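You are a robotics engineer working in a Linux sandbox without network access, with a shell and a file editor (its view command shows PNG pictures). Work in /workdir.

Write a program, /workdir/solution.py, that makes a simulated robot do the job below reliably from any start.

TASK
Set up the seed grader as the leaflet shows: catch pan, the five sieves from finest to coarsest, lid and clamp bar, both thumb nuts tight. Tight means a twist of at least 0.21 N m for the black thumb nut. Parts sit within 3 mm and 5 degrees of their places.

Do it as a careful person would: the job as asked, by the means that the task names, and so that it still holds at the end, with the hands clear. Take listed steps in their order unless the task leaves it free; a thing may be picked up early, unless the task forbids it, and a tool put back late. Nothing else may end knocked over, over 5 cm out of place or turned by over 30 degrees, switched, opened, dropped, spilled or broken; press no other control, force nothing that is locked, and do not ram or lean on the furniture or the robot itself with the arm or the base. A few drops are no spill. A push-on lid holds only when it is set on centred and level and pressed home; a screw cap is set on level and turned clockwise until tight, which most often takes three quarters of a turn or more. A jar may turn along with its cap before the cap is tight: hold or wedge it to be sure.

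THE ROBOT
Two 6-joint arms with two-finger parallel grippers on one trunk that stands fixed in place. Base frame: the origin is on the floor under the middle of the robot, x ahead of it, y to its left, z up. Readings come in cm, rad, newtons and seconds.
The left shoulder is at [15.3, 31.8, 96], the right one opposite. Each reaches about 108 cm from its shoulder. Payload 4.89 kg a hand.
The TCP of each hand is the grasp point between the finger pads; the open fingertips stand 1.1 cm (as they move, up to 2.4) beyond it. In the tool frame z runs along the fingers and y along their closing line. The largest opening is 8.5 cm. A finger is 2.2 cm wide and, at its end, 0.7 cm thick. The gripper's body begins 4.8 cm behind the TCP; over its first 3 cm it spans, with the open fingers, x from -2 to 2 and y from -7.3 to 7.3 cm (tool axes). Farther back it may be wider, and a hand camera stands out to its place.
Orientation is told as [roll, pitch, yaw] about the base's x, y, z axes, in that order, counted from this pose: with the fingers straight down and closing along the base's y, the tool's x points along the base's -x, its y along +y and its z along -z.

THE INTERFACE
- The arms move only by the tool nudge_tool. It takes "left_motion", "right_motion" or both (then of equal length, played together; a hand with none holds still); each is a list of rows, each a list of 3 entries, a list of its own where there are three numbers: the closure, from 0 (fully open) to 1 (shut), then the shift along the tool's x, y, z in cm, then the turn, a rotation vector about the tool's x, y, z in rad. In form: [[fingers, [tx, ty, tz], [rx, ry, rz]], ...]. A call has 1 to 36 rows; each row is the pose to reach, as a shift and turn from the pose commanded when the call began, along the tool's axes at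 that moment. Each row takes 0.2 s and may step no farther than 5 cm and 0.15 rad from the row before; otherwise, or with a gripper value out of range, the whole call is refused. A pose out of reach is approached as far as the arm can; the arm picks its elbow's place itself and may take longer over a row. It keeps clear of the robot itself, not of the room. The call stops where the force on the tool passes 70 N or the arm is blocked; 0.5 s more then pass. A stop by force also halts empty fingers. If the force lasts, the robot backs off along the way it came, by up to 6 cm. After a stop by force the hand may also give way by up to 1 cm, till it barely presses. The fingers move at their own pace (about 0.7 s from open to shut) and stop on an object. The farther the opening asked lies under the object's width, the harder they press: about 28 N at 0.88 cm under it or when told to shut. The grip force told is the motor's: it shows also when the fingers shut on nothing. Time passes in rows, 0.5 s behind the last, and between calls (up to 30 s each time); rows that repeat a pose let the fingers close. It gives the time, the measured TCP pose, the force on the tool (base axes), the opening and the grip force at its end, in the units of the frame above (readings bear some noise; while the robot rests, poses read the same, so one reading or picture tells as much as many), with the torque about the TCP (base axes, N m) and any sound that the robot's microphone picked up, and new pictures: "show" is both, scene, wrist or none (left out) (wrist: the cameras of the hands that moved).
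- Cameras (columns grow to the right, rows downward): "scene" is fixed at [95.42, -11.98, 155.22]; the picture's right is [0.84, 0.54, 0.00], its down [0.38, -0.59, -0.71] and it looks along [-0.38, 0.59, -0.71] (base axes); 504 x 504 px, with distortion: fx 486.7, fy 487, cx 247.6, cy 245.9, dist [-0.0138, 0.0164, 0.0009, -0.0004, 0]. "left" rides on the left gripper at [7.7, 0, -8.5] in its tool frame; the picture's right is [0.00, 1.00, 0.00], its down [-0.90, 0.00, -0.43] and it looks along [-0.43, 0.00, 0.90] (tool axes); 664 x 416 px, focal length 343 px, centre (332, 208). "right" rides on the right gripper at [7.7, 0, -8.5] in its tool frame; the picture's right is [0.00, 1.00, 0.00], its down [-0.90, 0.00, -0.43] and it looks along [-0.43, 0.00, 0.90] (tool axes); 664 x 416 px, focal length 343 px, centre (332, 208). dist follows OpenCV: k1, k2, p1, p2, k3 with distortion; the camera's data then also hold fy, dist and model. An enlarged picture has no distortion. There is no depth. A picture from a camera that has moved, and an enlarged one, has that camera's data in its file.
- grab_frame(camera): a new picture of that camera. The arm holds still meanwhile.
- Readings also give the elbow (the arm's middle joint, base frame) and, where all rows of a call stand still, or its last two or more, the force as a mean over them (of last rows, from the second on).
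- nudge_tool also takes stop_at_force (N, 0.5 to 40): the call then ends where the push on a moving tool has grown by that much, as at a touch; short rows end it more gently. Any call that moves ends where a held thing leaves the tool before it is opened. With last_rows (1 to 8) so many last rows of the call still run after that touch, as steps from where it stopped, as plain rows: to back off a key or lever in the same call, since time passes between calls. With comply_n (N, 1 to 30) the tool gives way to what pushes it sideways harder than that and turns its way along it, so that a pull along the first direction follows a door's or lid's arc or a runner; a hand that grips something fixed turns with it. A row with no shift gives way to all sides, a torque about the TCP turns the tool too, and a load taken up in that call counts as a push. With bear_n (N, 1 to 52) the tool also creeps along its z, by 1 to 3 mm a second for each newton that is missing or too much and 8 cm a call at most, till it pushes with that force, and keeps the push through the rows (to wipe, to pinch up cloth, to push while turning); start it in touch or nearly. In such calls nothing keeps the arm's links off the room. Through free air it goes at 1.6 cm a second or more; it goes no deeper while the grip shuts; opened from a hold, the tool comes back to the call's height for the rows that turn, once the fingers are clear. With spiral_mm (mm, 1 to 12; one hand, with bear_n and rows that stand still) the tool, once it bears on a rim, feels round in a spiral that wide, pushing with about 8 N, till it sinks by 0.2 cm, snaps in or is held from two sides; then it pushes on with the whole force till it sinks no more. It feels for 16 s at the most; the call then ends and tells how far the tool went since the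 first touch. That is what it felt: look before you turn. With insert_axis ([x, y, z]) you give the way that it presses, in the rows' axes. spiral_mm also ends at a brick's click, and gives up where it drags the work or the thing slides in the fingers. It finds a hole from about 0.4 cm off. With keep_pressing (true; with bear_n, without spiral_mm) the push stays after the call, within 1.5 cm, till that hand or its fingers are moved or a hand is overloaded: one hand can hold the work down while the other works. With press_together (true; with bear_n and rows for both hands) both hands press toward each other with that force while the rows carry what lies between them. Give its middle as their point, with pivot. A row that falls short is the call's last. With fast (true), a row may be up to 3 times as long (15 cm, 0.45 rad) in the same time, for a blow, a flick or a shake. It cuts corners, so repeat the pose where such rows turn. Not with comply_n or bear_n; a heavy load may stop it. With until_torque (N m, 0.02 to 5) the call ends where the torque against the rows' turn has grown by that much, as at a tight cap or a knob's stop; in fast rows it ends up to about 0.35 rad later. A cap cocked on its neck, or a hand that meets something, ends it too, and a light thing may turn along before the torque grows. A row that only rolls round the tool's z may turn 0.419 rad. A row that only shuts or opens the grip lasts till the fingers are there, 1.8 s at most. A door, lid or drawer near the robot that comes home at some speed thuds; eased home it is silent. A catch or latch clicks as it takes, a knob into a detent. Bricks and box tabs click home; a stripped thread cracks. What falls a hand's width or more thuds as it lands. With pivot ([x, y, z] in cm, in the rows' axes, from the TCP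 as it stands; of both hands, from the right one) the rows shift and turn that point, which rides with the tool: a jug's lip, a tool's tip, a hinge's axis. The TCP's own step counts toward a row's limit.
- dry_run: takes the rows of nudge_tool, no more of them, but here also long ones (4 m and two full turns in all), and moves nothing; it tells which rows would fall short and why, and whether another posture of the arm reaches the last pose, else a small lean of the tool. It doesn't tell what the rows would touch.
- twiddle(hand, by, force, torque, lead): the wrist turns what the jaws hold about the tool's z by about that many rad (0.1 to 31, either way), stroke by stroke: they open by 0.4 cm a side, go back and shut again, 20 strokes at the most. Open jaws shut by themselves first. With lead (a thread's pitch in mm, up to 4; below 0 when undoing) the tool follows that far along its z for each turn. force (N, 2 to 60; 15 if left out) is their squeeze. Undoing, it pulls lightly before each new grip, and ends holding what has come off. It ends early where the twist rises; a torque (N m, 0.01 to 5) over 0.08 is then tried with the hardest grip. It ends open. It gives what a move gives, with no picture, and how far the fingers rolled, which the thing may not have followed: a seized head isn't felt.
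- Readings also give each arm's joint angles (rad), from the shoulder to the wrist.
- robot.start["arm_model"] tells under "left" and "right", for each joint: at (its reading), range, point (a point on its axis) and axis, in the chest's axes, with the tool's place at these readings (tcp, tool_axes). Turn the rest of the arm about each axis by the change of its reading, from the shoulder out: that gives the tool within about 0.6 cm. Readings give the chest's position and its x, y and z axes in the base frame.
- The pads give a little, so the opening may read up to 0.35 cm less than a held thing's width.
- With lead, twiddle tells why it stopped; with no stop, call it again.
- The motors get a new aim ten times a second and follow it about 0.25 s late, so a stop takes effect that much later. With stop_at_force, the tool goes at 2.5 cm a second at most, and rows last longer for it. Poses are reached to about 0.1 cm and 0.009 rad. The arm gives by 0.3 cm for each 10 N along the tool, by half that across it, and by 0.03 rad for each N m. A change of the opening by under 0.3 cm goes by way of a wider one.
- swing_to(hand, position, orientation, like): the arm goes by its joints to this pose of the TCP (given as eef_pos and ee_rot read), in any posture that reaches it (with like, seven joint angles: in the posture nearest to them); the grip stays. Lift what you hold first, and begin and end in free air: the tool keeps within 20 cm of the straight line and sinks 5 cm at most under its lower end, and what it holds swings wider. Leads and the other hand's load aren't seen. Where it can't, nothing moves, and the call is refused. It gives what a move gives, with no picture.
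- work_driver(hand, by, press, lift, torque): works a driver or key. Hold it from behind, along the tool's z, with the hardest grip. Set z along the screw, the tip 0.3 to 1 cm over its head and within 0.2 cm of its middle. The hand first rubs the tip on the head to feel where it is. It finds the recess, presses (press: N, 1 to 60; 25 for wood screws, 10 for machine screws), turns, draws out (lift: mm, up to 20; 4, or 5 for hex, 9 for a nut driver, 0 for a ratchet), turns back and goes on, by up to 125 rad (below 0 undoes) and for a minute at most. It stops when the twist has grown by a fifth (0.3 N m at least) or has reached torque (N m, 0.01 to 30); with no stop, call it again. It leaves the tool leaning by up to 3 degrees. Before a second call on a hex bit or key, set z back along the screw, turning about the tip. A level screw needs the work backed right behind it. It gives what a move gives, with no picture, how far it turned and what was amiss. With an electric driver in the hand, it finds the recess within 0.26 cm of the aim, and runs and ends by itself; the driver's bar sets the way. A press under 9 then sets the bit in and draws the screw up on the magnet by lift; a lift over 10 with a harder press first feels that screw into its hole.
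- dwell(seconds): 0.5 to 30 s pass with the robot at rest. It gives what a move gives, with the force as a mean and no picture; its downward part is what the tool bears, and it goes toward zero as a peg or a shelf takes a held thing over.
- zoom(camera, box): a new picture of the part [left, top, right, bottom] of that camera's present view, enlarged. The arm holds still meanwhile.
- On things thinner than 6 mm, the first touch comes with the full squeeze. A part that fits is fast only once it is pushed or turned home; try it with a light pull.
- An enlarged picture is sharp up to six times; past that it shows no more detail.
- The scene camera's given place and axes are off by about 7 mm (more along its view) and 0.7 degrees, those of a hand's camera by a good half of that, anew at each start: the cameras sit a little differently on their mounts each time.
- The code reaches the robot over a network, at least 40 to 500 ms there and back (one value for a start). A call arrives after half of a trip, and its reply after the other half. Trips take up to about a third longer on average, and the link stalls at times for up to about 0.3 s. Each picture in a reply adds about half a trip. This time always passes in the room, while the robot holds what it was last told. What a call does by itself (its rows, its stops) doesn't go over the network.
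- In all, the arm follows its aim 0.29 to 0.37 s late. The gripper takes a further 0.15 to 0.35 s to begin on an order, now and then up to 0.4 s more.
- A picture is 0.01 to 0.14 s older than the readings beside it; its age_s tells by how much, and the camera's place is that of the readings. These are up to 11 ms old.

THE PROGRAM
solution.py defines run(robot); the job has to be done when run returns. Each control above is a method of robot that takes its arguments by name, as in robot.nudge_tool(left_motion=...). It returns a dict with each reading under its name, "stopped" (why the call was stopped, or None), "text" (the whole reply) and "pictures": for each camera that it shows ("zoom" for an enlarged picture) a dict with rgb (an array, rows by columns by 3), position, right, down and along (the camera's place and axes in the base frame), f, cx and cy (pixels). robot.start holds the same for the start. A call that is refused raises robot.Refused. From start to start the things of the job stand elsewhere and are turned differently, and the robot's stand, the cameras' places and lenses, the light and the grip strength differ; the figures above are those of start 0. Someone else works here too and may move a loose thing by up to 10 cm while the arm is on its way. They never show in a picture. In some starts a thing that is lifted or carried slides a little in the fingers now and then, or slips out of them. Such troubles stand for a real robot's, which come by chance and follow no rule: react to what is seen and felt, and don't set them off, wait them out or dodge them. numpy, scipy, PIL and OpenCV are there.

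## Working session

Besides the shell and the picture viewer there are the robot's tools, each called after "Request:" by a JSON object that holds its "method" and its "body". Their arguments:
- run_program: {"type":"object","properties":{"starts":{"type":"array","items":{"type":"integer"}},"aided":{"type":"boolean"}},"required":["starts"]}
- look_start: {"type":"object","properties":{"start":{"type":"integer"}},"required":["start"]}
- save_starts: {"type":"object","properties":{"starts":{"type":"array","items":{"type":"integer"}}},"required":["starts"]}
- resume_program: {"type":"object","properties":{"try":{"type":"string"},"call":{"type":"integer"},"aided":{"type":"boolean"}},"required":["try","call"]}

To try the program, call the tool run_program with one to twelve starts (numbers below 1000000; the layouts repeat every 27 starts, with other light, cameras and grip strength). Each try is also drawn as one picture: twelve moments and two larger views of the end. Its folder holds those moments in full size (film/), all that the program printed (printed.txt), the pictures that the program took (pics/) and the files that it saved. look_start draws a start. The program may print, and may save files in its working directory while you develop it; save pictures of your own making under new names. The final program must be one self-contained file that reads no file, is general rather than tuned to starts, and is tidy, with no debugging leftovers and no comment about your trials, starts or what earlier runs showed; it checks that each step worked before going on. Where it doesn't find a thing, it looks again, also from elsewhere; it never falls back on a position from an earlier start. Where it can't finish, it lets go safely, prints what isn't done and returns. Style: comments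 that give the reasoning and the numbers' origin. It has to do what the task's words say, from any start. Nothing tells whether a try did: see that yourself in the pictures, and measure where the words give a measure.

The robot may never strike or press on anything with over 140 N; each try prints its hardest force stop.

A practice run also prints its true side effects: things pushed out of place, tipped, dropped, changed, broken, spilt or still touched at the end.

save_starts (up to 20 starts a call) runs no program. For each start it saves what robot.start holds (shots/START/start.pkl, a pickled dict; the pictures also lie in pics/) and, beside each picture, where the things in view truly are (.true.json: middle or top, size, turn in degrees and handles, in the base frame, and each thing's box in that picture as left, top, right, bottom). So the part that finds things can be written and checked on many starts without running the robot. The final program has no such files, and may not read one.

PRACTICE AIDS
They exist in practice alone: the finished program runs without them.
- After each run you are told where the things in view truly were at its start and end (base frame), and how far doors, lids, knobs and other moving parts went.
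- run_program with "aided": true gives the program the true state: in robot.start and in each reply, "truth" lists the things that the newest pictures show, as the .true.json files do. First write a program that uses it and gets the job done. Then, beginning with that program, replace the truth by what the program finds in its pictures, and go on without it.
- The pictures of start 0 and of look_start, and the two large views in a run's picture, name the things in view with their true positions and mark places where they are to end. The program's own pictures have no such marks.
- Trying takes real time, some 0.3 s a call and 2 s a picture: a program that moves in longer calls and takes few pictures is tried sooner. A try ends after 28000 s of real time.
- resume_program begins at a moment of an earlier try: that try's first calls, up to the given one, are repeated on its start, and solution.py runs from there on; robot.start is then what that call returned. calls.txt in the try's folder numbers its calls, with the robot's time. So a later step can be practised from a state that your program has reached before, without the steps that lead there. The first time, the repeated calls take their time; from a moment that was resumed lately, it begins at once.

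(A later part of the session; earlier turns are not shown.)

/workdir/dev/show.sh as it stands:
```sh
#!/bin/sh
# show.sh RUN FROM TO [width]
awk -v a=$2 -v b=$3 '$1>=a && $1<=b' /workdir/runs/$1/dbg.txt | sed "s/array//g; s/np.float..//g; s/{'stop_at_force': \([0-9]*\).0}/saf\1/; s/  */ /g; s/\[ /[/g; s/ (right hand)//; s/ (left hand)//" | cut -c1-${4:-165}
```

Request:
{"method": "run_program", "body": {"starts": [7,18,16,20,13,10,25,12,2,5,3,19], "aided": true}}

```text
start 7: the program ran to its end; ended at 1660 s after 659 calls; force stops 0; side effects: none; picture: runs/027_start7/film.png
truly, at the start (base frame, cm): seed grader stand middle [87.2, -7.1, 86.6], turned -85.0 degrees; catch pan middle [81.6, 10.1, 75.6], turned 77.0 degrees; blue sieve middle [94.2, -24.6, 75.6], turned -64.0 degrees; green sieve middle [94.4, 22.1, 75.6], turned 35.0 degrees; yellow sieve middle [75.4, -29.9, 75.6], turned -55.0 degrees; orange sieve middle [77.6, 26.0, 75.6], turned -5.0 degrees; red sieve middle [65.6, -17.5, 75.6], turned 103.0 degrees; white sieve lid middle [62.4, -0.6, 75.2], turned 42.0 degrees; clamp bar middle [74.6, -10.1, 74.6], turned -81.0 degrees; black thumb nut middle [97.4, -2.9, 74.9], turned -172.0 degrees; black thumb nut middle [82.1, -20.8, 74.9], turned 112.0 degrees
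truly, at the end (base frame, cm): seed grader stand middle [87.3, -9.0, 86.6], turned -106.0 degrees; catch pan middle [87.3, -9.0, 80.0], turned 56.0 degrees; blue sieve middle [87.2, -9.0, 82.6], turned -91.0 degrees; green sieve middle [87.1, -9.0, 85.2], turned 13.0 degrees; yellow sieve middle [87.1, -9.0, 87.8], turned -77.0 degrees; orange sieve middle [87.1, -9.0, 90.4], turned -27.0 degrees; red sieve middle [87.1, -9.0, 93.0], turned 81.0 degrees; white sieve lid middle [87.2, -9.0, 95.2], turned 20.0 degrees; clamp bar middle [87.3, -9.0, 97.2], turned -107.0 degrees; black thumb nut middle [89.1, -3.1, 98.7], turned 140.0 degrees; black thumb nut middle [85.5, -15.0, 99.4], turned -110.0 degrees
Mishap: the first nut could not be drawn into the open.
Mishap: the first nut could not be drawn into the open.
Mishap: the open fingers touched something at the second nut.
Mishap: the right hand touched something on its way.
Mishap: the second nut is not where it was put.
Mishap: the first nut is not where it was put.
Mishap: the clamp bar is not where it was put.
Mishap: the lid is not where it was put.
Not done: the lid is not in place.
Not done: the clamp bar is not in place.
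Not done: the first nut is not in place.
Not done: the second nut is not in place.
Not done: the first nut is not tight.
Not done: the second nut is not tight.
stock 10 [87.28 -7.05] 94.7 cat:l0* cat:r0 blu:r0 gre:l-4* gre:r0 yel:r-2 ora:l0* ora:r-4 red:r-6 lid:r-8 cla:r35 (12) fir:l-30~ ! fir:l-30~ ! fir:l-30~ fir:l25 sec:r-6 stand0.82 T97.80/39 ! T98.50/0 ! stand0.62 stand0.78 stand0.81 ! T0.00/12 ! ! ! | fitted 6 cpu 119

start 18: the program did not end by itself; ended at 132 s after 40 calls; force stops 0; side effects: none; picture: runs/027_start18/film.png
truly, at the start (base frame, cm): seed grader stand middle [90.0, -5.9, 86.6], turned -94.0 degrees; catch pan middle [73.8, 20.2, 75.6], turned -137.0 degrees; blue sieve middle [94.5, -27.9, 75.6], turned -158.0 degrees; green sieve middle [86.8, 24.9, 75.6], turned -174.0 degrees; yellow sieve middle [96.3, -43.2, 75.6], turned 49.0 degrees; orange sieve middle [95.2, 10.7, 75.6], turned -54.0 degrees; red sieve middle [72.4, -8.5, 75.6], turned 27.0 degrees; white sieve lid middle [68.7, 5.8, 75.2], turned -136.0 degrees; clamp bar middle [80.5, -7.0, 74.6], turned -90.0 degrees; black thumb nut middle [72.9, -39.8, 74.9], turned 171.0 degrees; black thumb nut middle [75.1, -19.7, 74.9], turned -130.0 degrees
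truly, at the end (base frame, cm): seed grader stand middle [90.0, -5.9, 86.6], turned -94.0 degrees; catch pan middle [73.8, 20.2, 75.6], turned -137.0 degrees; blue sieve middle [94.5, -27.9, 75.6], turned -158.0 degrees; green sieve middle [86.8, 24.9, 75.6], turned -174.0 degrees; yellow sieve middle [96.3, -43.2, 75.6], turned 49.0 degrees; orange sieve middle [95.2, 10.7, 75.6], turned -54.0 degrees; red sieve middle [72.4, -8.5, 75.6], turned 27.0 degrees; white sieve lid middle [68.7, 5.8, 75.2], turned -136.0 degrees; clamp bar middle [80.5, -7.0, 74.6], turned -90.0 degrees; black thumb nut middle [72.9, -39.8, 74.9], turned 171.0 degrees; black thumb nut middle [75.1, -19.7, 74.9], turned -130.0 degrees; leaflet middle [115.7, -18.4, 87.3], turned -93.0 degrees

start 16: the program did not end by itself; ended at 144 s after 42 calls; force stops 0; side effects: none; picture: runs/027_start16/film.png
truly, at the start (base frame, cm): seed grader stand middle [92.2, -5.1, 86.6], turned 108.0 degrees; catch pan middle [96.7, 22.9, 75.6], turned -21.0 degrees; blue sieve middle [90.8, -22.8, 75.6], turned -61.0 degrees; green sieve middle [83.8, 24.1, 75.6], turned -60.0 degrees; yellow sieve middle [92.7, -38.8, 75.6], turned 129.0 degrees; orange sieve middle [75.4, -0.1, 75.6], turned 70.0 degrees; red sieve middle [77.4, -16.7, 75.6], turned -93.0 degrees; white sieve lid middle [70.8, 12.3, 75.2], turned 134.0 degrees; clamp bar middle [64.3, -10.3, 74.6], turned -70.0 degrees; black thumb nut middle [72.3, -26.0, 74.9], turned 104.0 degrees; black thumb nut middle [71.7, -41.5, 74.9], turned 81.0 degrees
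truly, at the end (base frame, cm): seed grader stand middle [92.2, -5.1, 86.6], turned 108.0 degrees; catch pan middle [96.7, 22.9, 75.6], turned -21.0 degrees; blue sieve middle [90.8, -22.8, 75.6], turned -61.0 degrees; green sieve middle [83.8, 24.1, 75.6], turned -60.0 degrees; yellow sieve middle [92.7, -38.8, 75.6], turned 129.0 degrees; orange sieve middle [75.4, -0.1, 75.6], turned 70.0 degrees; red sieve middle [77.4, -16.7, 75.6], turned -93.0 degrees; white sieve lid middle [70.8, 12.3, 75.2], turned 134.0 degrees; clamp bar middle [64.3, -10.3, 74.6], turned -70.0 degrees; black thumb nut middle [72.3, -26.0, 74.9], turned 104.0 degrees; black thumb nut middle [71.7, -41.5, 74.9], turned 81.0 degrees; leaflet middle [114.0, -5.1, 87.3], turned -89.0 degrees

start 20: the program did not end by itself; ended at 136 s after 40 calls; force stops 0; side effects: none; picture: runs/027_start20/film.png
truly, at the start (base frame, cm): seed grader stand middle [92.2, -8.2, 86.6], turned 102.0 degrees; catch pan middle [92.7, 24.2, 75.6], turned 6.0 degrees; blue sieve middle [65.6, -11.1, 75.6], turned 90.0 degrees; green sieve middle [69.8, 21.8, 75.6], turned 140.0 degrees; yellow sieve middle [73.6, -36.7, 75.6], turned 125.0 degrees; orange sieve middle [92.7, 10.2, 75.6], turned -64.0 degrees; red sieve middle [74.3, -23.6, 75.6], turned 20.0 degrees; white sieve lid middle [77.0, 9.3, 75.2], turned 162.0 degrees; clamp bar middle [76.5, -8.5, 74.6], turned 86.0 degrees; black thumb nut middle [86.3, -38.9, 74.9], turned -17.0 degrees; black thumb nut middle [69.9, 0.0, 74.9], turned -169.0 degrees
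truly, at the end (base frame, cm): seed grader stand middle [92.2, -8.2, 86.6], turned 102.0 degrees; catch pan middle [92.7, 24.2, 75.6], turned 6.0 degrees; blue sieve middle [65.6, -11.1, 75.6], turned 90.0 degrees; green sieve middle [69.8, 21.8, 75.6], turned 140.0 degrees; yellow sieve middle [73.6, -36.7, 75.6], turned 125.0 degrees; orange sieve middle [92.7, 10.2, 75.6], turned -64.0 degrees; red sieve middle [74.3, -23.6, 75.6], turned 20.0 degrees; white sieve lid middle [77.0, 9.3, 75.2], turned 162.0 degrees; clamp bar middle [76.5, -8.5, 74.6], turned 86.0 degrees; black thumb nut middle [86.3, -38.9, 74.9], turned -17.0 degrees; black thumb nut middle [69.9, 0.0, 74.9], turned -169.0 degrees; leaflet middle [113.7, -17.2, 87.3], turned -85.0 degrees

start 13: the program ran to its end; ended at 1470 s after 551 calls; force stops 0; side effects: none; picture: runs/027_start13/film.png
truly, at the start (base frame, cm): seed grader stand middle [91.5, -12.9, 86.6], turned -84.0 degrees; catch pan middle [87.4, 3.6, 75.6], turned -84.0 degrees; blue sieve middle [76.5, -27.0, 75.6], turned 41.0 degrees; green sieve middle [93.5, 16.0, 75.6], turned -173.0 degrees; yellow sieve middle [92.9, -32.4, 75.6], turned -139.0 degrees; orange sieve middle [101.5, 4.0, 75.6], turned -74.0 degrees; red sieve middle [79.7, -39.8, 75.6], turned -113.0 degrees; white sieve lid middle [76.1, 19.5, 75.2], turned -64.0 degrees; clamp bar middle [78.9, -11.9, 74.6], turned -100.0 degrees; black thumb nut middle [67.1, -3.0, 74.9], turned 75.0 degrees; black thumb nut middle [79.3, -0.8, 74.9], turned -88.0 degrees; grey cage middle [82.5, 33.5, 76.1], turned -90.0 degrees; grey cage middle [89.0, 33.5, 76.1], turned -90.0 degrees; orange nozzle middle [80.5, 43.2, 76.8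], turned -90.0 degrees
truly, at the end (base frame, cm): seed grader stand middle [91.3, -13.0, 86.6], turned -85.0 degrees; catch pan middle [91.3, -13.0, 80.0], turned -115.0 degrees; blue sieve middle [91.3, -12.9, 82.6], turned 41.0 degrees; green sieve middle [91.3, -12.9, 85.2], turned -150.0 degrees; yellow sieve middle [91.3, -12.9, 87.8], turned -140.0 degrees; orange sieve middle [91.3, -12.9, 90.4], turned -131.0 degrees; red sieve middle [91.2, -13.0, 93.0], turned -114.0 degrees; white sieve lid middle [91.3, -13.0, 95.2], turned -60.0 degrees; clamp bar middle [91.2, -12.9, 97.2], turned -85.0 degrees; black thumb nut middle [91.9, -19.1, 98.7], turned 56.0 degrees; black thumb nut middle [90.7, -6.8, 98.7], turned -118.0 degrees
The grader is set up and both nuts are tight.
stock 10 [ 91.43 -12.89] 96.3 cat:l-2* cat:r0 blu:r0 gre:l-4* gre:r-2 yel:r-4 ora:l45* ora:r-8 red:r-10 lid:r-12 slid0.34 cla:r50 (5) fir:r20 sec:r-12 slid0.37 (8) stand0.58 T97.79/6 stand0.58 T97.79/23 | fitted 10 cpu 95

start 10: the program ran to its end; ended at 776 s after 340 calls; force stops 0; side effects: sieve nut on the floor; picture: runs/027_start10/film.png
truly, at the start (base frame, cm): seed grader stand middle [88.6, -4.7, 86.6], turned -86.0 degrees; catch pan middle [63.1, -12.5, 75.6], turned 43.0 degrees; blue sieve middle [74.5, -38.3, 75.6], turned -86.0 degrees; green sieve middle [75.0, 26.4, 75.6], turned -145.0 degrees; yellow sieve middle [88.3, -36.6, 75.6], turned 111.0 degrees; orange sieve middle [95.4, 17.3, 75.6], turned 173.0 degrees; red sieve middle [86.7, -24.5, 75.6], turned 26.0 degrees; white sieve lid middle [82.5, 12.9, 75.2], turned 116.0 degrees; clamp bar middle [76.1, -6.6, 74.6], turned -69.0 degrees; black thumb nut middle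 [69.1, -26.9, 74.9], turned 35.0 degrees; black thumb nut middle [76.9, -22.9, 74.9], turned -128.0 degrees
truly, at the end (base frame, cm): seed grader stand middle [88.6, -4.7, 86.6], turned -86.0 degrees; catch pan middle [88.6, -4.6, 80.0], turned 36.0 degrees; blue sieve middle [88.6, -4.7, 82.6], turned -86.0 degrees; green sieve middle [88.6, -4.6, 85.2], turned -145.0 degrees; yellow sieve middle [88.5, -4.7, 87.8], turned 111.0 degrees; orange sieve middle [88.5, -4.7, 90.4], turned 172.0 degrees; red sieve middle [88.5, -4.7, 93.0], turned 27.0 degrees; white sieve lid middle [88.5, -4.7, 95.2], turned 115.0 degrees; clamp bar middle [88.5, -4.6, 97.2], turned 94.0 degrees; black thumb nut middle [-94.9, 222.0, 1.6], turned -61.0 degrees; black thumb nut middle [88.2, 1.5, 99.5], turned -114.0 degrees
Mishap: the catch pan slipped out of the fingers.
Mishap: the second nut does not show in the fingers as it should.
Mishap: the second nut does not show in the fingers as it should.
Mishap: the second nut does not show in the fingers as it should.
Mishap: the second nut does not show in the fingers as it should.
Mishap: the second nut does not show in the fingers as it should.
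Mishap: the second nut does not show in the fingers as it should.
Not done: the second nut is not in place.
Not done: the first nut is not tight.
Not done: the second nut is not tight.
stock 10 [88.49 -4.67] 93.6 cat:r0 cat:r0 ! cat:r0 blu:r0 gre:l0* gre:r-2 yel:r-4 ora:l-8* slid0.45 ora:r-8 red:r-10 lid:r-12 cla:r45 slid0.12 (20) fir:l-16 sec:r-10 ! ! ! ! ! ! | fitted 9 cpu 97

start 25: the program ran to its end; ended at 1339 s after 488 calls; force stops 0; side effects: none; picture: runs/027_start25/film.png
truly, at the start (base frame, cm): seed grader stand middle [88.3, -16.7, 86.6], turned -164.0 degrees; catch pan middle [66.4, -17.5, 75.6], turned -163.0 degrees; blue sieve middle [93.6, -35.8, 75.6], turned 80.0 degrees; green sieve middle [103.0, 18.9, 75.6], turned 35.0 degrees; yellow sieve middle [85.7, -52.8, 75.6], turned -32.0 degrees; orange sieve middle [84.4, -0.5, 75.6], turned -65.0 degrees; red sieve middle [71.1, -28.7, 75.6], turned -80.0 degrees; white sieve lid middle [68.5, 2.6, 75.2], turned 66.0 degrees; clamp bar middle [75.2, -14.1, 74.6], turned -94.0 degrees; black thumb nut middle [64.6, -45.5, 74.9], turned -62.0 degrees; black thumb nut middle [62.5, -34.3, 74.9], turned -130.0 degrees
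truly, at the end (base frame, cm): seed grader stand middle [88.3, -16.7, 86.6], turned -164.0 degrees; catch pan middle [88.3, -16.7, 80.0], turned -157.0 degrees; blue sieve middle [88.3, -16.7, 82.6], turned 86.0 degrees; green sieve middle [88.3, -16.7, 85.2], turned 16.0 degrees; yellow sieve middle [88.3, -16.7, 87.8], turned -37.0 degrees; orange sieve middle [88.3, -16.6, 90.4], turned -68.0 degrees; red sieve middle [88.3, -16.6, 93.0], turned -76.0 degrees; white sieve lid middle [88.3, -16.6, 95.2], turned 68.0 degrees; clamp bar middle [88.3, -16.7, 97.2], turned 15.0 degrees; black thumb nut middle [87.4, -31.8, 74.9], turned -63.0 degrees; black thumb nut middle [62.5, -34.3, 74.9], turned -130.0 degrees
Mishap: the first nut slipped out of the fingers.
Mishap: the fingers did not get round the first nut.
Mishap: the fingers did not get round the first nut.
Mishap: the fingers did not get round the first nut.
Mishap: the fingers did not get round the first nut.
Mishap: the fingers did not get round the first nut.
Not done: the first nut is not in place.
Not done: the second nut is not in place.
Not done: the first nut is not tight.
Not done: the second nut is not tight.
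stock 10 [ 88.39 -16.65] 15.5 cat:r2 blu:r0 gre:l30* gre:r0 yel:r0 yel:r-2 ora:r-14* ora:r0 red:r0 lid:r-2 cla:r-14 (5) fir:r20 ! fir:r20 fir:r20 ! fir:r20 ! fir:r20 ! fir:r20 ! fir:r20 ! | fitted 8 cpu 163

start 12: the program ran to its end; ended at 1228 s after 456 calls; force stops 0; side effects: none; picture: runs/027_start12/film.png
truly, at the start (base frame, cm): seed grader stand middle [67.9, 59.7, 86.6], turned 113.0 degrees; catch pan middle [47.1, 65.8, 75.6], turned -14.0 degrees; blue sieve middle [67.0, 38.0, 75.6], turned 75.0 degrees; green sieve middle [37.1, 78.8, 75.6], turned -130.0 degrees; yellow sieve middle [79.0, 44.7, 75.6], turned 109.0 degrees; orange sieve middle [46.5, 86.5, 75.6], turned 27.0 degrees; red sieve middle [75.6, 27.8, 75.6], turned 179.0 degrees; white sieve lid middle [29.7, 69.9, 75.2], turned -109.0 degrees; clamp bar middle [51.2, 47.9, 74.6], turned 95.0 degrees; black thumb nut middle [89.5, 55.7, 74.9], turned -161.0 degrees; black thumb nut middle [58.5, 32.9, 74.9], turned 171.0 degrees; orange nozzle middle [15.8, 91.0, 76.8], turned -45.0 degrees; grey cage middle [24.0, 85.6, 76.1], turned -45.0 degrees; grey cage middle [28.6, 90.2, 76.1], turned -45.0 degrees; orange nozzle middle [12.7, 94.0, 76.8], turned -45.0 degrees; orange nozzle middle [9.7, 97.1, 76.8], turned -45.0 degrees
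truly, at the end (base frame, cm): seed grader stand middle [67.9, 59.8, 86.6], turned 122.0 degrees; catch pan middle [68.0, 59.8, 80.0], turned -5.0 degrees; blue sieve middle [68.0, 59.8, 82.6], turned 82.0 degrees; green sieve middle [68.0, 59.8, 85.2], turned -121.0 degrees; yellow sieve middle [68.0, 59.8, 87.8], turned 119.0 degrees; orange sieve middle [68.0, 59.9, 90.4], turned 35.0 degrees; red sieve middle [68.0, 59.9, 93.0], turned -171.0 degrees; white sieve lid middle [67.9, 59.9, 95.2], turned -98.0 degrees; clamp bar middle [68.0, 59.8, 97.2], turned 122.0 degrees; black thumb nut middle [64.6, 65.1, 98.7], turned 174.0 degrees; black thumb nut middle [71.2, 54.6, 98.7], turned 147.0 degrees
Mishap: the lid slipped out of the fingers.
The grader is set up and both nuts are tight.
stock 10 [67.81 59.78] 112.8 cat:l0 blu:l0 gre:l0 yel:l-10* yel:l0 ora:l0 red:l0 lid:l2 ! lid:l0 cla:l0 fir:l4 sec:l0 (5) stand0.29 stand0.72 T97.80/22 stand0.64 T97.80/8 | fitted 10 cpu 60

start 2: the program ran to its end; ended at 487 s after 152 calls; force stops 0; side effects: none; picture: runs/027_start2/film.png
truly, at the start (base frame, cm): seed grader stand middle [62.1, 50.4, 86.6], turned 149.0 degrees; catch pan middle [48.6, 67.8, 75.6], turned -65.0 degrees; blue sieve middle [68.2, 63.4, 75.6], turned 129.0 degrees; green sieve middle [44.9, 81.7, 75.6], turned 22.0 degrees; yellow sieve middle [82.2, 32.8, 75.6], turned 51.0 degrees; orange sieve middle [61.8, 71.6, 75.6], turned -54.0 degrees; red sieve middle [88.8, 44.7, 75.6], turned -92.0 degrees; white sieve lid middle [38.9, 60.2, 75.2], turned 94.0 degrees; clamp bar middle [50.0, 44.5, 74.6], turned -57.0 degrees; black thumb nut middle [77.6, 41.8, 74.9], turned -151.0 degrees; black thumb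 nut middle [71.7, 27.9, 74.9], turned -104.0 degrees; grey cage middle [27.6, 82.0, 76.1], turned -45.0 degrees
truly, at the end (base frame, cm): seed grader stand middle [62.1, 50.4, 86.6], turned 149.0 degrees; catch pan middle [48.6, 67.8, 75.6], turned -65.0 degrees; blue sieve middle [68.2, 63.4, 75.6], turned 129.0 degrees; green sieve middle [44.9, 81.7, 75.6], turned 22.0 degrees; yellow sieve middle [82.2, 32.8, 75.6], turned 51.0 degrees; orange sieve middle [61.8, 71.6, 75.6], turned -54.0 degrees; red sieve middle [88.8, 44.7, 75.6], turned -92.0 degrees; white sieve lid middle [38.9, 60.2, 75.2], turned 94.0 degrees; clamp bar middle [50.0, 44.5, 74.6], turned -57.0 degrees; black thumb nut middle [77.6, 41.8, 74.9], turned -151.0 degrees; black thumb nut middle [71.7, 27.9, 74.9], turned -104.0 degrees
Mishap: the right arm was short of its goal.
Mishap: the right arm was short of its goal.
Mishap: the right arm was short of its goal.
Mishap: the right arm was short of its goal.
Mishap: the right arm was short of its goal.
Mishap: the right arm was short of its goal.
Not done: the catch pan is not in place.
Not done: the blue sieve is not in place.
Not done: the green sieve is not in place.
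Not done: the yellow sieve is not in place.
Not done: the orange sieve is not in place.
Not done: the red sieve is not in place.
Not done: the lid is not in place.
Not done: the clamp bar is not in place.
Not done: the first nut is not in place.
Not done: the second nut is not in place.
Not done: the first nut is not tight.
Not done: the second nut is not tight.
! ! ! ! ! ! | fitted 0 cpu 130

start 5: the program ran to its end; ended at 1357 s after 475 calls; force stops 0; side effects: none; picture: runs/027_start5/film.png
truly, at the start (base frame, cm): seed grader stand middle [84.6, -13.8, 86.6], turned 97.0 degrees; catch pan middle [78.9, 1.7, 75.6], turned 3.0 degrees; blue sieve middle [93.9, -43.6, 75.6], turned 142.0 degrees; green sieve middle [92.0, 10.8, 75.6], turned -21.0 degrees; yellow sieve middle [71.4, -45.5, 75.6], turned 109.0 degrees; orange sieve middle [74.6, 13.8, 75.6], turned 76.0 degrees; red sieve middle [70.6, -19.1, 75.6], turned 69.0 degrees; white sieve lid middle [66.3, -4.0, 75.2], turned -58.0 degrees; clamp bar middle [80.9, -30.9, 74.6], turned -153.0 degrees; black thumb nut middle [67.3, -33.0, 74.9], turned -57.0 degrees; black thumb nut middle [96.7, -23.4, 74.9], turned -85.0 degrees
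truly, at the end (base frame, cm): seed grader stand middle [84.5, -13.3, 86.6], turned 97.0 degrees; catch pan middle [84.5, -13.4, 80.0], turned 3.0 degrees; blue sieve middle [84.5, -13.4, 82.6], turned 141.0 degrees; green sieve middle [84.4, -13.4, 85.2], turned -25.0 degrees; yellow sieve middle [84.4, -13.3, 87.8], turned 106.0 degrees; orange sieve middle [84.4, -13.4, 90.4], turned 73.0 degrees; red sieve middle [84.4, -13.5, 93.0], turned 66.0 degrees; white sieve lid middle [84.4, -13.6, 95.2], turned -58.0 degrees; clamp bar middle [84.4, -13.4, 97.2], turned -83.0 degrees; black thumb nut middle [85.2, -19.5, 98.7], turned -90.0 degrees; black thumb nut middle [83.7, -7.1, 98.7], turned -132.0 degrees; black end cap middle [67.5, 46.5, 74.9], turned -90.0 degrees
Mishap: the open fingers touched something at the first nut.
Mishap: the right hand touched something on its way.
Mishap: the right hand touched something on its way.
Mishap: the right hand touched something on its way.
The grader is set up and both nuts are tight.
stock 10 [ 84.65 -13.84] 97.4 cat:r0 (5) blu:r0 gre:l-6* gre:r0 yel:r0 ora:r0 red:r0 lid:r0 cla:r0 (15) fir:r30 sec:r0 stand0.80 ! T98.47/0 ! ! ! stand0.77 stand0.42 T97.79/8 stand0.26 T97.79/9 | fitted 10 cpu 85

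start 3: the program ran to its end; ended at 2031 s after 1027 calls; force stops 0; side effects: none; picture: runs/027_start3/film.png
truly, at the start (base frame, cm): seed grader stand middle [84.9, -8.6, 86.6], turned -100.0 degrees; catch pan middle [76.4, 19.3, 75.6], turned 128.0 degrees; blue sieve middle [88.7, -27.7, 75.6], turned -85.0 degrees; green sieve middle [90.7, 25.7, 75.6], turned 10.0 degrees; yellow sieve middle [96.4, -39.8, 75.6], turned -173.0 degrees; orange sieve middle [92.7, 9.1, 75.6], turned 93.0 degrees; red sieve middle [80.0, -42.5, 75.6], turned -36.0 degrees; white sieve lid middle [69.9, 4.9, 75.2], turned -119.0 degrees; clamp bar middle [67.4, -11.9, 74.6], turned 68.0 degrees; black thumb nut middle [82.3, 9.5, 74.9], turned 115.0 degrees; black thumb nut middle [78.8, -31.4, 74.9], turned 84.0 degrees; grey cage middle [77.5, 38.5, 76.1], turned -90.0 degrees
truly, at the end (base frame, cm): seed grader stand middle [83.9, -9.4, 86.6], turned -93.0 degrees; catch pan middle [83.9, -9.5, 80.0], turned 172.0 degrees; blue sieve middle [83.9, -9.5, 82.6], turned -82.0 degrees; green sieve middle [84.0, -9.5, 85.2], turned 24.0 degrees; yellow sieve middle [84.0, -9.5, 87.8], turned -137.0 degrees; orange sieve middle [84.0, -9.5, 90.4], turned 106.0 degrees; red sieve middle [84.0, -9.5, 93.0], turned -29.0 degrees; white sieve lid middle [84.0, -9.5, 95.2], turned -112.0 degrees; clamp bar middle [84.0, -9.4, 97.2], turned 87.0 degrees; black thumb nut middle [84.2, -3.3, 98.7], turned 81.0 degrees; black thumb nut middle [83.6, -15.6, 98.7], turned 64.0 degrees
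Mishap: the second nut stops 0.6 cm above its place.
Mishap: the first nut does not get tight.
Mishap: the first nut does not get tight.
The grader is set up and both nuts are tight.
stock 10 [84.86 -8.57] 79.7 cat:l0* cat:r0 blu:r0 gre:l0* gre:r0 yel:r-2 ora:l-8* ora:r0 red:r0 lid:r-2 cla:r-8 fir:r-16 stand0.36 sec:r0 ! (272) stand0.45 sec:r0 ! T97.78/61 ! T97.78/60 stand0.77 T97.77/26 stand0.74 T97.80/17 | fitted 10 cpu 112

start 19: the program ran to its end; ended at 1386 s after 534 calls; force stops 0; side effects: none; picture: runs/027_start19/film.png
truly, at the start (base frame, cm): seed grader stand middle [88.7, -5.8, 86.6], turned -83.0 degrees; catch pan middle [69.9, 25.5, 75.6], turned -69.0 degrees; blue sieve middle [94.2, -23.4, 75.6], turned -64.0 degrees; green sieve middle [90.8, 20.8, 75.6], turned 105.0 degrees; yellow sieve middle [84.8, -35.6, 75.6], turned 156.0 degrees; orange sieve middle [92.4, 9.7, 75.6], turned -94.0 degrees; red sieve middle [82.4, -22.9, 75.6], turned -85.0 degrees; white sieve lid middle [78.1, 9.1, 75.2], turned 175.0 degrees; clamp bar middle [72.3, -13.2, 74.6], turned -107.0 degrees; black thumb nut middle [64.5, -24.6, 74.9], turned 99.0 degrees; black thumb nut middle [69.4, 11.3, 74.9], turned -180.0 degrees; grey cage middle [77.5, 38.5, 76.1], turned -90.0 degrees; grey cage middle [84.0, 38.5, 76.1], turned -90.0 degrees
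truly, at the end (base frame, cm): seed grader stand middle [87.9, -6.7, 86.6], turned -76.0 degrees; catch pan middle [87.8, -6.7, 80.0], turned -38.0 degrees; blue sieve middle [87.7, -6.7, 82.6], turned -59.0 degrees; green sieve middle [87.8, -6.6, 85.2], turned 119.0 degrees; yellow sieve middle [87.9, -6.6, 87.8], turned 163.0 degrees; orange sieve middle [87.9, -6.6, 90.4], turned -12.0 degrees; red sieve middle [87.9, -6.6, 93.0], turned -77.0 degrees; white sieve lid middle [87.9, -6.7, 95.2], turned -178.0 degrees; clamp bar middle [87.9, -6.7, 97.2], turned -76.0 degrees; black thumb nut middle [89.4, -12.7, 98.7], turned 77.0 degrees; black thumb nut middle [86.3, -0.7, 98.7], turned 159.0 degrees
The grader is set up and both nuts are tight.
stock 10 [88.71 -5.77] 96.7 cat:l0* cat:r0 blu:r0 gre:l0* gre:r-2 yel:r-4 ora:l-8* ora:r-8 red:r-10 lid:r-12 cla:l45 (11) fir:l20 sec:r-12 stand0.53 T97.79/11 stand1.05 T97.79/8 | fitted 10 cpu 88
```

```bash
cd /workdir; ls runs/027_start18; cat runs/027_start18/printed.txt; tail -3 runs/027_start18/calls.txt; tail -3 runs/027_start18/dbg.txt | cut -c1-200; ls -la --time-style=full-iso runs/027_start18 runs/027_start16 | head -30; for s in 7 13 10 12; do grep -A1 -B2 STOCK runs/027_start$s/dbg.txt | cut -c1-100| head -3;  grep -A5 STOCK runs/027_start$s/dbg.txt | tail -1 | cut -c1-60; done; free -m
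```

```text
calls.txt
dbg.txt
film
film.png
pics
printed.txt
solution.py
views.json
38 128.6 s nudge_tool
39 132.1 s nudge_tool
40 132.2 s grab_frame
36     l t 116.7 18 [ 58.59   2.05 118.69   0.     0.31  -2.83] e [-0.02 -0.03  0.03] F [-0.5  0.1  0.2] T [ 0.02 -0.02  0.01] g 8.51   
38     l t 128.6 52 [ 73.04  18.71 109.32   0.     0.54   1.2 ] e [-0.03  0.    0.02] F [-0.3  0.1  0.4] T [0.02 0.   0.03] g 8.51   
39     l t 132.1 14 [ 89.     0.84 105.17   0.     0.52   1.75] e [-0.09 -0.07 -0.03] F [-0.1 -0.1  0.3] T [0.02 0.01 0.01] g 8.51   
runs/027_start16:
total 1480
drwxr-xr-x  4 agent agent    4096 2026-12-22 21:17:13.666089040 +0000 .
drwxr-xr-x 67 agent agent    4096 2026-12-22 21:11:25.986074376 +0000 ..
-rw-r--r--  1 agent agent     853 1970-01-01 00:00:00.000000000 +0000 calls.txt
-rw-r--r--  1 agent agent    3226 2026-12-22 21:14:50.390082997 +0000 dbg.txt
drwxr-xr-x  2 agent agent    4096 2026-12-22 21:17:13.326089026 +0000 film
-rw-r--r--  1 agent agent 1365775 1970-01-01 00:00:00.000000000 +0000 film.png
drwxr-xr-x  2 agent agent    4096 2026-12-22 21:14:51.049535261 +0000 pics
-rw-r--r--  1 agent agent       0 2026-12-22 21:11:22.466074227 +0000 printed.txt
-rw-r--r--  1 agent agent   90470 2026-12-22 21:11:22.088884240 +0000 solution.py
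-rw-r--r--  1 agent agent   25028 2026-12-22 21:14:51.125261665 +0000 views.json

runs/027_start18:
total 1568
drwxr-xr-x  4 agent agent    4096 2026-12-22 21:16:37.490087514 +0000 .
drwxr-xr-x 67 agent agent    4096 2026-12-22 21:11:25.986074376 +0000 ..
-rw-r--r--  1 agent agent     809 1970-01-01 00:00:00.000000000 +0000 calls.txt
-rw-r--r--  1 agent agent    3098 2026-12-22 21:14:09.302081264 +0000 dbg.txt
drwxr-xr-x  2 agent agent    4096 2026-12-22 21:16:36.954087492 +0000 film
-rw-r--r--  1 agent agent 1456167 1970-01-01 00:00:00.000000000 +0000 film.png
drwxr-xr-x  2 agent agent    4096 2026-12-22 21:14:09.849588422 +0000 pics
-rw-r--r--  1 agent agent       0 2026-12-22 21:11:05.098073495 +0000 printed.txt
-rw-r--r--  1 agent agent   90470 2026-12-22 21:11:04.746356756 +0000 solution.py
-rw-r--r--  1 agent agent   24729 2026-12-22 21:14:09.933262452 +0000 views.json
37     l t 125.9 25 [ 73.13   6.82 105.26   0.     0.52   1.57] e [0.03 0.05 0.06] F [ 0.1 -0.1 -0.4
38     l t 128.7 10 [ 87.21  -0.63 105.23   0.     0.52   1.57] e [-0.05  0.03  0.03] F [ 0.2 -0.3  
39 STOCK 14 stand [87.28 -7.05 74.  ] 94.71 {'left': array([ 0.12,  0.19,  0.87,  0.63, -0.02, -0.1 
41     l t 163.7 4 [81.57 10.28 82.7   0.    0.    1.57] e [
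39     l t 139.7 53 [ 64.43  10.73 112.38   0.     0.37   1.34] e [0.03 0.01 0.05] F [ 0.   0.1 -0.5
40     l t 144.1 17 [ 88.91  -5.71 105.21   0.01   0.52   1.92] e [0.03 0.02 0.01] F [ 0.6 -0.7  0.1
41 STOCK 14 stand [ 91.43 -12.89  74.  ] 96.35 {'left': array([-0.03, -0.17, -0.02,  0.47,  0.22, -0
43     l t 181.5 16 [87.31  3.48 82.82  0.   -0.03  0.53] e 
38     l t 126.3 40 [ 80.71   5.25 105.21   0.     0.43   1.75] e [-0.03 -0.04  0.01] F [ 0.  -0.1 -
39     l t 128.2 6 [ 87.94   1.73 105.24   0.     0.43   1.75] e [ 0.02 -0.03  0.04] F [-0.2 -0.8 -0
40 STOCK 14 stand [88.49 -4.67 74.  ] 93.61 {'left': array([ 0.08, -0.49,  0.04, -0.29, -0.17,  0.09
42     r t 171.4 26 [ 62.99 -12.47  82.86   0.     0.     0.
21     l t 73.9 28 [ 43.98  41.97 111.96  -0.     0.    -0.  ] e [-0.02 -0.03 -0.04] F [ 0.3  0.  -0
23     r t 83.3 37 [ 59.99  23.8  109.24  -0.    -0.44   0.87] e [-0.11 -0.08  0.04] F [ 0.  -0.1  0
24 STOCK 10 stand [67.81 59.78 74.  ] 112.78 {'left': array([ 0.05,  0.27,  0.96, -0.04, -0.04, -0.0
27     l t 109.6 21 [47.17 65.79 82.91 -0.   -0.   -0.31] e 
               total        used        free      shared  buff/cache   available
Mem:            3984         316        3724          13         135        3668
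Swap:              0           0           0
```

```bash
cd /workdir && grep -B3 -m1 TROUBLE runs/027_start2/dbg.txt | sed 's/  */ /g' | cut -c1-600; echo; n=$(grep -m1 "TIGHTEN" runs/027_start12/dbg.txt | awk '{print $1}'); dev/show.sh 027_start12 $((n-8)) $((n+40)) 170
```

```text
22 r t 68.8 36 [ 59.21 21.38 109.64 0.01 -0.17 0.87] e [-0. -0. -0.02] F [ 0.4 -0.2 0.4] T [-0.05 -0.03 0.01] g 8.54 
24 r t 73.1 6 [ 54.09 15.3 109.66 -0. -0.17 0.87] e [ 0.02 0.05 -0. ] F [ 0.6 -0.2 -0.3] T [-0.03 0.05 -0.03] g 8.54 
25 r t 77.4 21 [ 23.48 30.17 109.28 0. -0.49 0.55] e [0. 0. 0.] F [-0.4 0. -0.1] T [-0.03 -0.01 -0.01] g 8.54 ['right hand out of reach, approached as far as the arm can: row 18 (row 18: the arm would meet the other arm; short by 1.3 cm and 0.017 rad)']
25 TROUBLE the right arm was short of its goal

266 l t 663.5 3 [70.33 54.07 102.65 0. 0. -1.23] e [0.04 0.08 -0.05] F [-0.4 -0.3 -0.4] T [-0.03 -0.04 0.02] g 3.21 saf4 
267 l t 666.4 14 [70.32 54. 101.95 0. 0. -1.23] e [0.01 -0.03 -0. ] F [-0.3 0.2 0.1] T [-0.01 0.02 -0.02] g 3.21 saf4 stopped in row 10: the force on the tool changed by 
268 LOAD second nut [0. 0. 0.] 0.0 sup [0.6 0.61] TRUE-est (([0.09, 0.03, -0. ]), 1)
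269 l t 668.6 3 [70.17 53.98 102.24 -0.01 0. -1.22] e [-0.07 -0.06 -0.01] F [-0.4 0. 0.4] T [-0.01 0.03 0.01] g 3.21 saf4 
270 l t 671.2 10 [70.27 53.98 101.38 -0.01 0. -1.22] e [0.07 -0.03 0. ] F [0.1 -0.4 0.3] T [-0.07 0.01 -0.03] g 3.21 saf4 stopped in row 9: the force on the tool changed 
270 HOME second nut 0.6500000000000057 5 [-0.02 -0.01 -0.07 -0.01 -0. 0. ]
271 l t 672.8 1 [70.15 54.06 101.39 -0.01 0. -1.22] e [-0.05 0.05 0.01] F [-0.9 0.2 0.4] T [0.02 0.01 0.02] g 4.56 
272 l t 676.0 11 [70.3 54.04 105.62 -0.01 0. -1.22] e [0.1 0.03 0.04] F [-0.3 0.4 -0.1] T [0.02 0. 0.01] g 4.56 saf7 
273 l t 677.8 4 [70.4 52.54 110.16 0.01 0. -1.4 ] e [-0.07 -0.05 0.05] F [-0.6 0.3 1. ] T [0.02 -0.01 0. ] g 4.56 
274 SEAT second nut 0.29 (([0.08, -0.28, 0. ]), (0.69)) true [0.12 -0.32 0. ] 0 stand (([-0.15, 0.25]), (0.3), (0.46)) true (([-0.01, -0.08]), (0.2))
274 TIGHTEN first nut
276 l t 689.9 48 [65.23 65.81 104.98 -0. 0. 2.59] e [-0. 0.07 -0.07] F [-0.2 0.1 0.9] T [0.01 0. 0. ] g 4.56 
277 l t 691.9 5 [65.24 65.68 103.28 -0. 0. 2.59] e [0.01 -0.06 0.03] F [0.6 -1. -0.4] T [-0.02 -0.01 0.02] g 4.56 saf7 
278 l t 693.1 1 [65.24 65.68 103.3 -0. 0. 2.59] e [0. -0.03 0.04] F [0. 0.9 -0.1] T [0. 0.02 0. ] g 4.56 
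279 l t 696.1 10 [65.19 65.76 101.44 -0. 0. 2.59] e [-0.04 0.02 0.04] F [0.4 -0.5 0. ] T [-0.02 0.02 0.02] g 4.56 saf7 
280 l t 697.8 1 [65.12 65.64 101.47 0. 0. 2.59] e [-0.09 -0.11 0.05] F [-2.8 -3.3 0. ] T [0.06 -0.03 0.04] g 3.1 
281 l t 699.2 2 [65.12 65.64 101.47 -0. 0. 2.59] e [-0.09 -0.11 0.05] F [-3.1 -3.7 -0.3] T [0.1 -0.1 0.02] g 3.1 
282 l t 700.4 1 [65.12 65.64 101.47 -0. 0. 2.59] e [-0.04 -0.06 0.03] F [-3.6 -3.8 0.5] T [0.09 -0.11 0. ] g 3.1 
284 l t 710.3 40 [65.28 65.56 101.39 -0. -0.01 -1.4 ] e [0.12 -0.14 0.13] F [7.1 -5.1 1.9] T [-0.01 0.1 0.01] g 3.1 {'until_torque': 0.25} 
285 l t 712.3 1 [65.3 65.55 101.39 -0. -0.01 -1.4 ] e [0.14 -0.15 0.13] F [0.1 -0.4 -0.3] T [-0.04 0.01 -0.02] g 4.59 
287 l t 721.0 34 [65.24 65.63 101.29 0. 0. 2.59] e [0.02 0. -0.03] F [-0.3 0. -0.7] T [-0.01 -0.03 -0.01] g 4.59 saf7 
288 l t 723.5 1 [65.32 65.84 101.33 -0. 0. 2.59] e [0.09 0.21 0.03] F [3.9 5.9 0.1] T [0.13 -0.08 -0.01] g 3.21 
289 l t 724.8 2 [65.32 65.84 101.33 -0. 0. 2.59] e [0.09 0.21 0.03] F [2.8 4.8 0. ] T [0.11 -0.14 -0.02] g 3.21 
290 l t 726.0 1 [65.33 65.85 101.33 -0. 0. 2.59] e [0.05 0.13 -0.02] F [3.4 3.7 0.1] T [0.04 -0.05 -0.02] g 3.21 
292 l t 735.9 40 [65.23 65.99 101.25 0. 0.01 -1.4 ] e [-0.05 0.27 0.07] F [-0.2 8.1 1.5] T [0.2 0.05 0.03] g 3.21 {'until_torque': 0.25} 
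293 l t 737.9 1 [65.23 66. 101.26 0. 0.01 -1.41] e [-0.05 0.28 0.08] F [0.1 -1. 0.9] T [0.02 0.02 -0.01] g 4.54 
295 l t 746.7 34 [65.32 65.97 101.15 0. -0. 2.6 ] e [0.07 0.07 -0.09] F [0.2 0.3 -0.1] T [-0.01 0. 0.02] g 4.54 saf7 
296 l t 748.4 1 [65.28 65.9 101.19 0.01 -0. 2.59] e [-0. -0.04 -0. ] F [-1.9 -2.7 0.2] T [-0.07 0.02 -0.02] g 3.17 
297 l t 749.8 2 [65.28 65.9 101.19 0.01 -0. 2.59] e [-0. -0.04 -0. ] F [-1.4 -3.2 0.9] T [-0.03 0.05 -0.02] g 3.17 
298 l t 751.0 1 [65.28 65.89 101.19 0. -0. 2.59] e [0.02 -0.02 -0.02] F [0. 0.3 0.1] T [-0.02 0.03 -0.02] g 3.17 
300 l t 760.9 40 [65.21 65.9 101.11 0.01 0. -1.41] e [-0.05 -0.01 0.01] F [4.2 3.5 -0.1] T [0.04 -0.03 0.04] g 3.11 {'until_torque': 0.25} 
301 l t 762.9 1 [65.22 65.9 101.11 0.01 0. -1.41] e [-0.04 -0.01 0.01] F [0.3 0. 1.1] T [0.02 0.01 -0.01] g 4.58 
303 l t 771.7 34 [65.19 65.82 101.17 0. 0. 2.59] e [-0.05 -0.06 0.01] F [-0.4 0.2 -0.4] T [0.01 0.02 -0.03] g 4.58 saf7 
304 l t 773.4 1 [65.2 65.91 101.2 0. 0. 2.59] e [-0.01 0.06 0.04] F [1.8 2.4 0.5] T [0.01 -0.05 0.01] g 3.18 
305 l t 774.8 2 [65.2 65.91 101.2 0. 0. 2.59] e [-0.01 0.06 0.04] F [2.1 1.8 0.2] T [0.03 0. 0.01] g 3.18 
306 l t 776.0 1 [65.2 65.91 101.2 0. 0. 2.59] e [-0.04 0.02 0.02] F [2. 2. 0.] T [0.03 -0.04 -0.01] g 3.18 
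308 l t 785.9 40 [65.23 65.87 101.12 0.01 -0. -1.41] e [-0.01 -0.02 0.1 ] F [1. 0.4 3. ] T [0.02 -0.08 0.07] g 3.18 {'until_torque': 0.25} 
309 l t 787.5 1 [65.23 65.87 101. 0.01 -0. -1.41] e [-0.01 -0.02 -0.02] F [0. 0. 0.5] T [-0.01 -0.04 0.01] g 4.65 
311 l t 796.2 34 [65.19 65.86 101.06 -0. -0. 2.59] e [-0.03 -0.03 -0.02] F [0.1 0.2 0. ] T [0. -0.02 -0.04] g 4.65 saf7 
312 l t 798.0 1 [65.21 65.91 101.07 -0. -0. 2.59] e [0. 0.03 0. ] F [1.6 2.4 0.9] T [0.01 0.01 0.02] g 3.2 
313 l t 799.4 2 [65.21 65.91 101.07 -0. -0. 2.59] e [0. 0.03 0. ] F [2. 2.5 1.9] T [0.02 -0.02 -0.02] g 3.2 
314 l t 800.5 1 [65.22 65.91 101.07 -0. -0. 2.59] e [-0.01 0. -0.02] F [0.4 0.1 -0.7] T [0.04 -0.02 -0.01] g 3.2 
```

```bash
cd /workdir && dmesg 2>/dev/null | tail -3 | cut -c1-200; cat /sys/fs/cgroup/memory.events 2>/dev/null; for s in 10 25 12; do for n in $(grep "TROUBLE.*slipped" runs/027_start$s/dbg.txt | awk '{print $1}'); do echo == $s; dev/show.sh 027_start$s $((n-9)) $((n)) 160 | grep -v notice; done; done; n=$(grep -m1 "TROUBLE.*show" runs/027_start10/dbg.txt | awk '{print $1}'); echo; dev/show.sh 027_start10 $((n-10)) $((n+12)) 160
```

```text
== 10
42 r t 171.4 26 [62.99 -12.47 82.86 0. 0. 0.77] e [0.02 0.04 0.03] F [0.1 0.6 0.4] T [0.01 0.02 -0.01] g 8.51 
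43 r t 172.3 1 [62.97 -12.45 82.88 -0. 0. 0.77] e [0. 0.06 0.05] F [-0.3 0. 0.3] T [-0.03 0.02 -0.03] g 8.51 
44 PLAN catch pan right 0 0.0 0.0 None
45 r t 174.8 5 [67.11 -6.84 82.94 -0. 0. 0.77] e [-0.01 -0. 0.11] F [0.5 0.8 0.4] T [-0.03 0. -0.03] g 8.51 
46 r t 175.7 1 [67.1 -6.85 82.96 -0. 0. 0.77] e [-0.02 -0.01 0.13] F [0.2 0.3 0.3] T [0.03 -0.01 0. ] g 8.51 
48 r t 180.5 17 [67.18 -6.83 76.29 0. 0. 0.77] e [0.02 -0. -0.04] F [0.4 -0.3 -0.2] T [0. -0.02 0. ] g 8.51 saf4 
49 r t 181.8 1 [67.19 -6.83 76.31 -0. 0. 0.77] e [0.02 -0. 0. ] F [0.2 0.6 0.7] T [-0.02 -0.04 0.01] g 7.79 
50 TAKE catch pan True (([-0.04, -0.01, 0. ]), (0.52))
51 TROUBLE the catch pan slipped out of the fingers
51 r t 186.2 17 [67.19 -6.85 82.91 0. 0. 0.77] e [0. 0. 0.] F [-1.1 -0.3 -0.4] T [0.05 0.03 -0.02] g 6.83 saf7 stopped in row 17: the held thing left the tool; 
== 25
268 r t 645.6 1 [64.71 -45.56 83.63 0. 0.34 -2.4 ] e [-0.01 -0.1 0.1 ] F [0.3 -0.4 0.1] T [0.03 0.03 0.01] g 4.63 
270 r t 650.2 17 [64.72 -45.58 77.09 0. 0.34 -2.4 ] e [0.05 -0.06 0.06] F [0.7 0.9 0.4] T [0.05 0.03 0.01] g 4.63 saf4 
271 r t 652.3 1 [64.73 -45.59 77.09 0. 0.34 -2.4 ] e [0.03 -0.04 0.03] F [-0.6 0.3 0.3] T [-0.04 -0.01 0.02] g 3.09 
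272 TAKE first nut True (([0.1 , -0.13, 0. ]), (0.68))
273 r t 656.7 17 [64.69 -45.58 83.56 -0.01 0.35 -2.41] e [0.02 -0.06 0.03] F [0. -0.2 -0.2] T [-0.01 0.02 0.01] g 3.09 saf7 
274 LOAD first nut [0. 0. 0.] 0.0 sup [0.63 0.65] TRUE-est (([0. , -0.04, -0.02]), 0)
275 r t 659.9 11 [79.34 -35.89 85.13 0. 0.41 -2.5 ] e [0.01 -0. 0.03] F [0.1 -0.3 -0.6] T [-0.01 0.01 0.04] g 3.09 
276 LOAD first nut [0. 0. 0.] 0.0 sup [0.63 0.58] TRUE-est (([0.17, -0.09, 0.01]), 6)
277 TROUBLE the first nut slipped out of the fingers
277 r t 662.6 9 [84.49 -30.69 96.44 0. 0.47 -2.36] e [0. 0. 0.] F [0. -0.5 0.4] T [0. -0.01 0.03] g 2.19 stopped in row 9: the held thing left the tool; the com
== 12
174 SEAT red sieve 0.06 (([0.04, 0.04, 0. ]), (0.85)) true [0.09 0.02 -0. ] 0 stand (([0.01, -0.03]), (-0.1), (0.72)) true (([0.09, -0.08]), (0.2))
174 PLAN lid left 2 0.0 0.0 None
175 l t 465.5 26 [29.69 69.99 84. -0. 0.04 -0.07] e [0.07 0.14 -0.02] F [-0.1 -0.3 0.3] T [0.02 0.02 -0.01] g 8.53 
176 l t 467.5 1 [29.69 69.98 84.01 -0. 0.04 -0.07] e [0.07 0.13 -0.01] F [0.4 0. 0. ] T [0. -0.07 0.02] g 4.14 
178 l t 472.8 17 [29.68 70.01 77.63 -0. 0.04 -0.07] e [0.01 0.13 0.11] F [-0.2 -0.5 0.7] T [0.01 0.03 0.02] g 4.14 saf4 
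179 l t 474.6 1 [29.68 70.01 77.64 -0. 0.04 -0.07] e [0.01 0.07 0.07] F [0.1 -0.2 0.8] T [-0.02 -0.03 0.02] g 2.78 
180 TAKE lid True (([0.04, 0.13, 0. ]), (0.67))
181 l t 479.5 17 [29.62 69.95 83.95 0. 0.04 -0.07] e [-0.05 0.07 -0.07] F [-1.3 0.1 -1.5] T [0.01 -0.01 0.04] g 2.78 saf7 
182 LOAD lid [0. 0. 0.] 0.0 sup [0.72 0.74] TRUE-est (([-0.05, -0.06, -0.01]), 0)
183 TROUBLE the lid slipped out of the fingers
183 l t 483.3 13 [45.96 65.53 83.39 0.01 -0.18 -0.13] e [0. 0. 0.] F [-1.5 0.3 0.3] T [0.02 -0.04 -0.01] g 1.74 stopped in row 11: the held thing left the tool;

321 r t 746.6 1 [69.12 -26.93 83.39 0. -0.17 0.17] e [0.07 0.01 -0.09] F [-0.2 0.6 1.2] T [0. 0.03 0.04] g 4.6 
322 notice {'second nut': ([69.08, -26.91])}
323 r t 751.2 17 [69.12 -26.78 76.85 0. -0.17 0.17] e [0.04 0.13 -0.13] F [-0.2 0.6 -0.1] T [0.02 0.01 0.02] g 4.6 saf4 
324 r t 752.4 1 [69.12 -26.78 76.84 0. -0.17 0.17] e [0.02 0.06 -0.07] F [0.7 0.2 -0.3] T [-0.02 0.03 -0.02] g 3.2 
325 TAKE second nut True (([0.03, 0.21, 0. ]), (0.56))
326 r t 756.6 17 [69.09 -26.87 83.43 0. -0.17 0.17] e [0.01 0.04 -0.05] F [0.3 0.1 0.2] T [-0.02 0.01 0. ] g 3.08 saf7 
327 LOAD second nut [0. 0. 0.] 0.0 sup [0.58 0.6 ] TRUE-est (([-0.1 , -0.1 , 0.06]), 2)
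328 r t 758.8 6 [74.45 -26.12 90.85 0. -0.21 0.08] e [0.02 0.05 0.06] F [0.1 -0.9 -0.2] T [0.02 0. 0.01] g 3.08 
329 LOAD second nut [0. 0. 0.] 0.0 sup [0.62 0.64] TRUE-est (([-0.12, -0.06, 0.04]), 1)
330 r t 762.6 15 [89. -10.96 104.94 0. -0.17 0.18] e [0.11 -0.02 -0.1 ] F [-0.1 -0.4 -0.7] T [0.02 0.02 -0.03] g 3.08 
331 TROUBLE the second nut does not show in the fingers as it should
331 LOAD second nut [0. 0. 0.] 0.0 sup [0.14 0.22] TRUE-est (([-0.31, -0.07, -0.05]), 4)
332 TROUBLE the second nut does not show in the fingers as it should
332 LOAD second nut [0. 0. 0.] 0.0 sup [0.13 0.23] TRUE-est (([-0.31, -0.07, -0.05]), 3)
333 TROUBLE the second nut does not show in the fingers as it should
333 LOAD second nut [0. 0. 0.] 0.0 sup [0.17 0.28] TRUE-est (([-0.31, -0.07, 0.05]), 3)
334 TROUBLE the second nut does not show in the fingers as it should
334 LOAD second nut [0. 0. 0.] 0.0 sup [0.17 0.2 ] TRUE-est (([-0.31, -0.07, 0.05]), 3)
335 TROUBLE the second nut does not show in the fingers as it should
335 LOAD second nut [0. 0. 0.] 0.0 sup [0.17 0.24] TRUE-est (([-0.31, -0.07, 0.05]), 3)
336 TROUBLE the second nut does not show in the fingers as it should
336 LOAD second nut [0. 0. 0.] 0.0 sup [0.19 0.24] TRUE-est (([-0.31, -0.07, 0.05]), 3)
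337 r t 766.6 78 [89. -10.96 102.03 0. -0.17 0.17] e [0.11 -0.02 0. ] F [-0.2 0. 0.6] T [0.01 -0.02 -0.01] g 3.08 saf4 stopped in row 10: the force on the tool 
338 r t 767.8 1 [89. -10.97 102.03 0. -0.17 0.18] e [0.11 -0.03 0. ] F [0.4 0.6 -0.3] T [0.01 0. -0.01] g 4.63 ['heard: thud, thud']
339 r t 768.9 2 [88.75 -10.84 103.09 -0. -0.15 0.16] e [0.06 0.05 -0.09] F [0.3 0.4 -0.2] T [-0.04 -0.03 -0.02] g 4.63 ['heard: thud, thud']
340 r t 775.8 31 [43.97 -41.91 112.1 0. -0. -0.01] e [-0.03 0.09 0.1 ] F [-0.1 0.4 -0.6] T [0.01 0.01 0. ] g 4.63 
```

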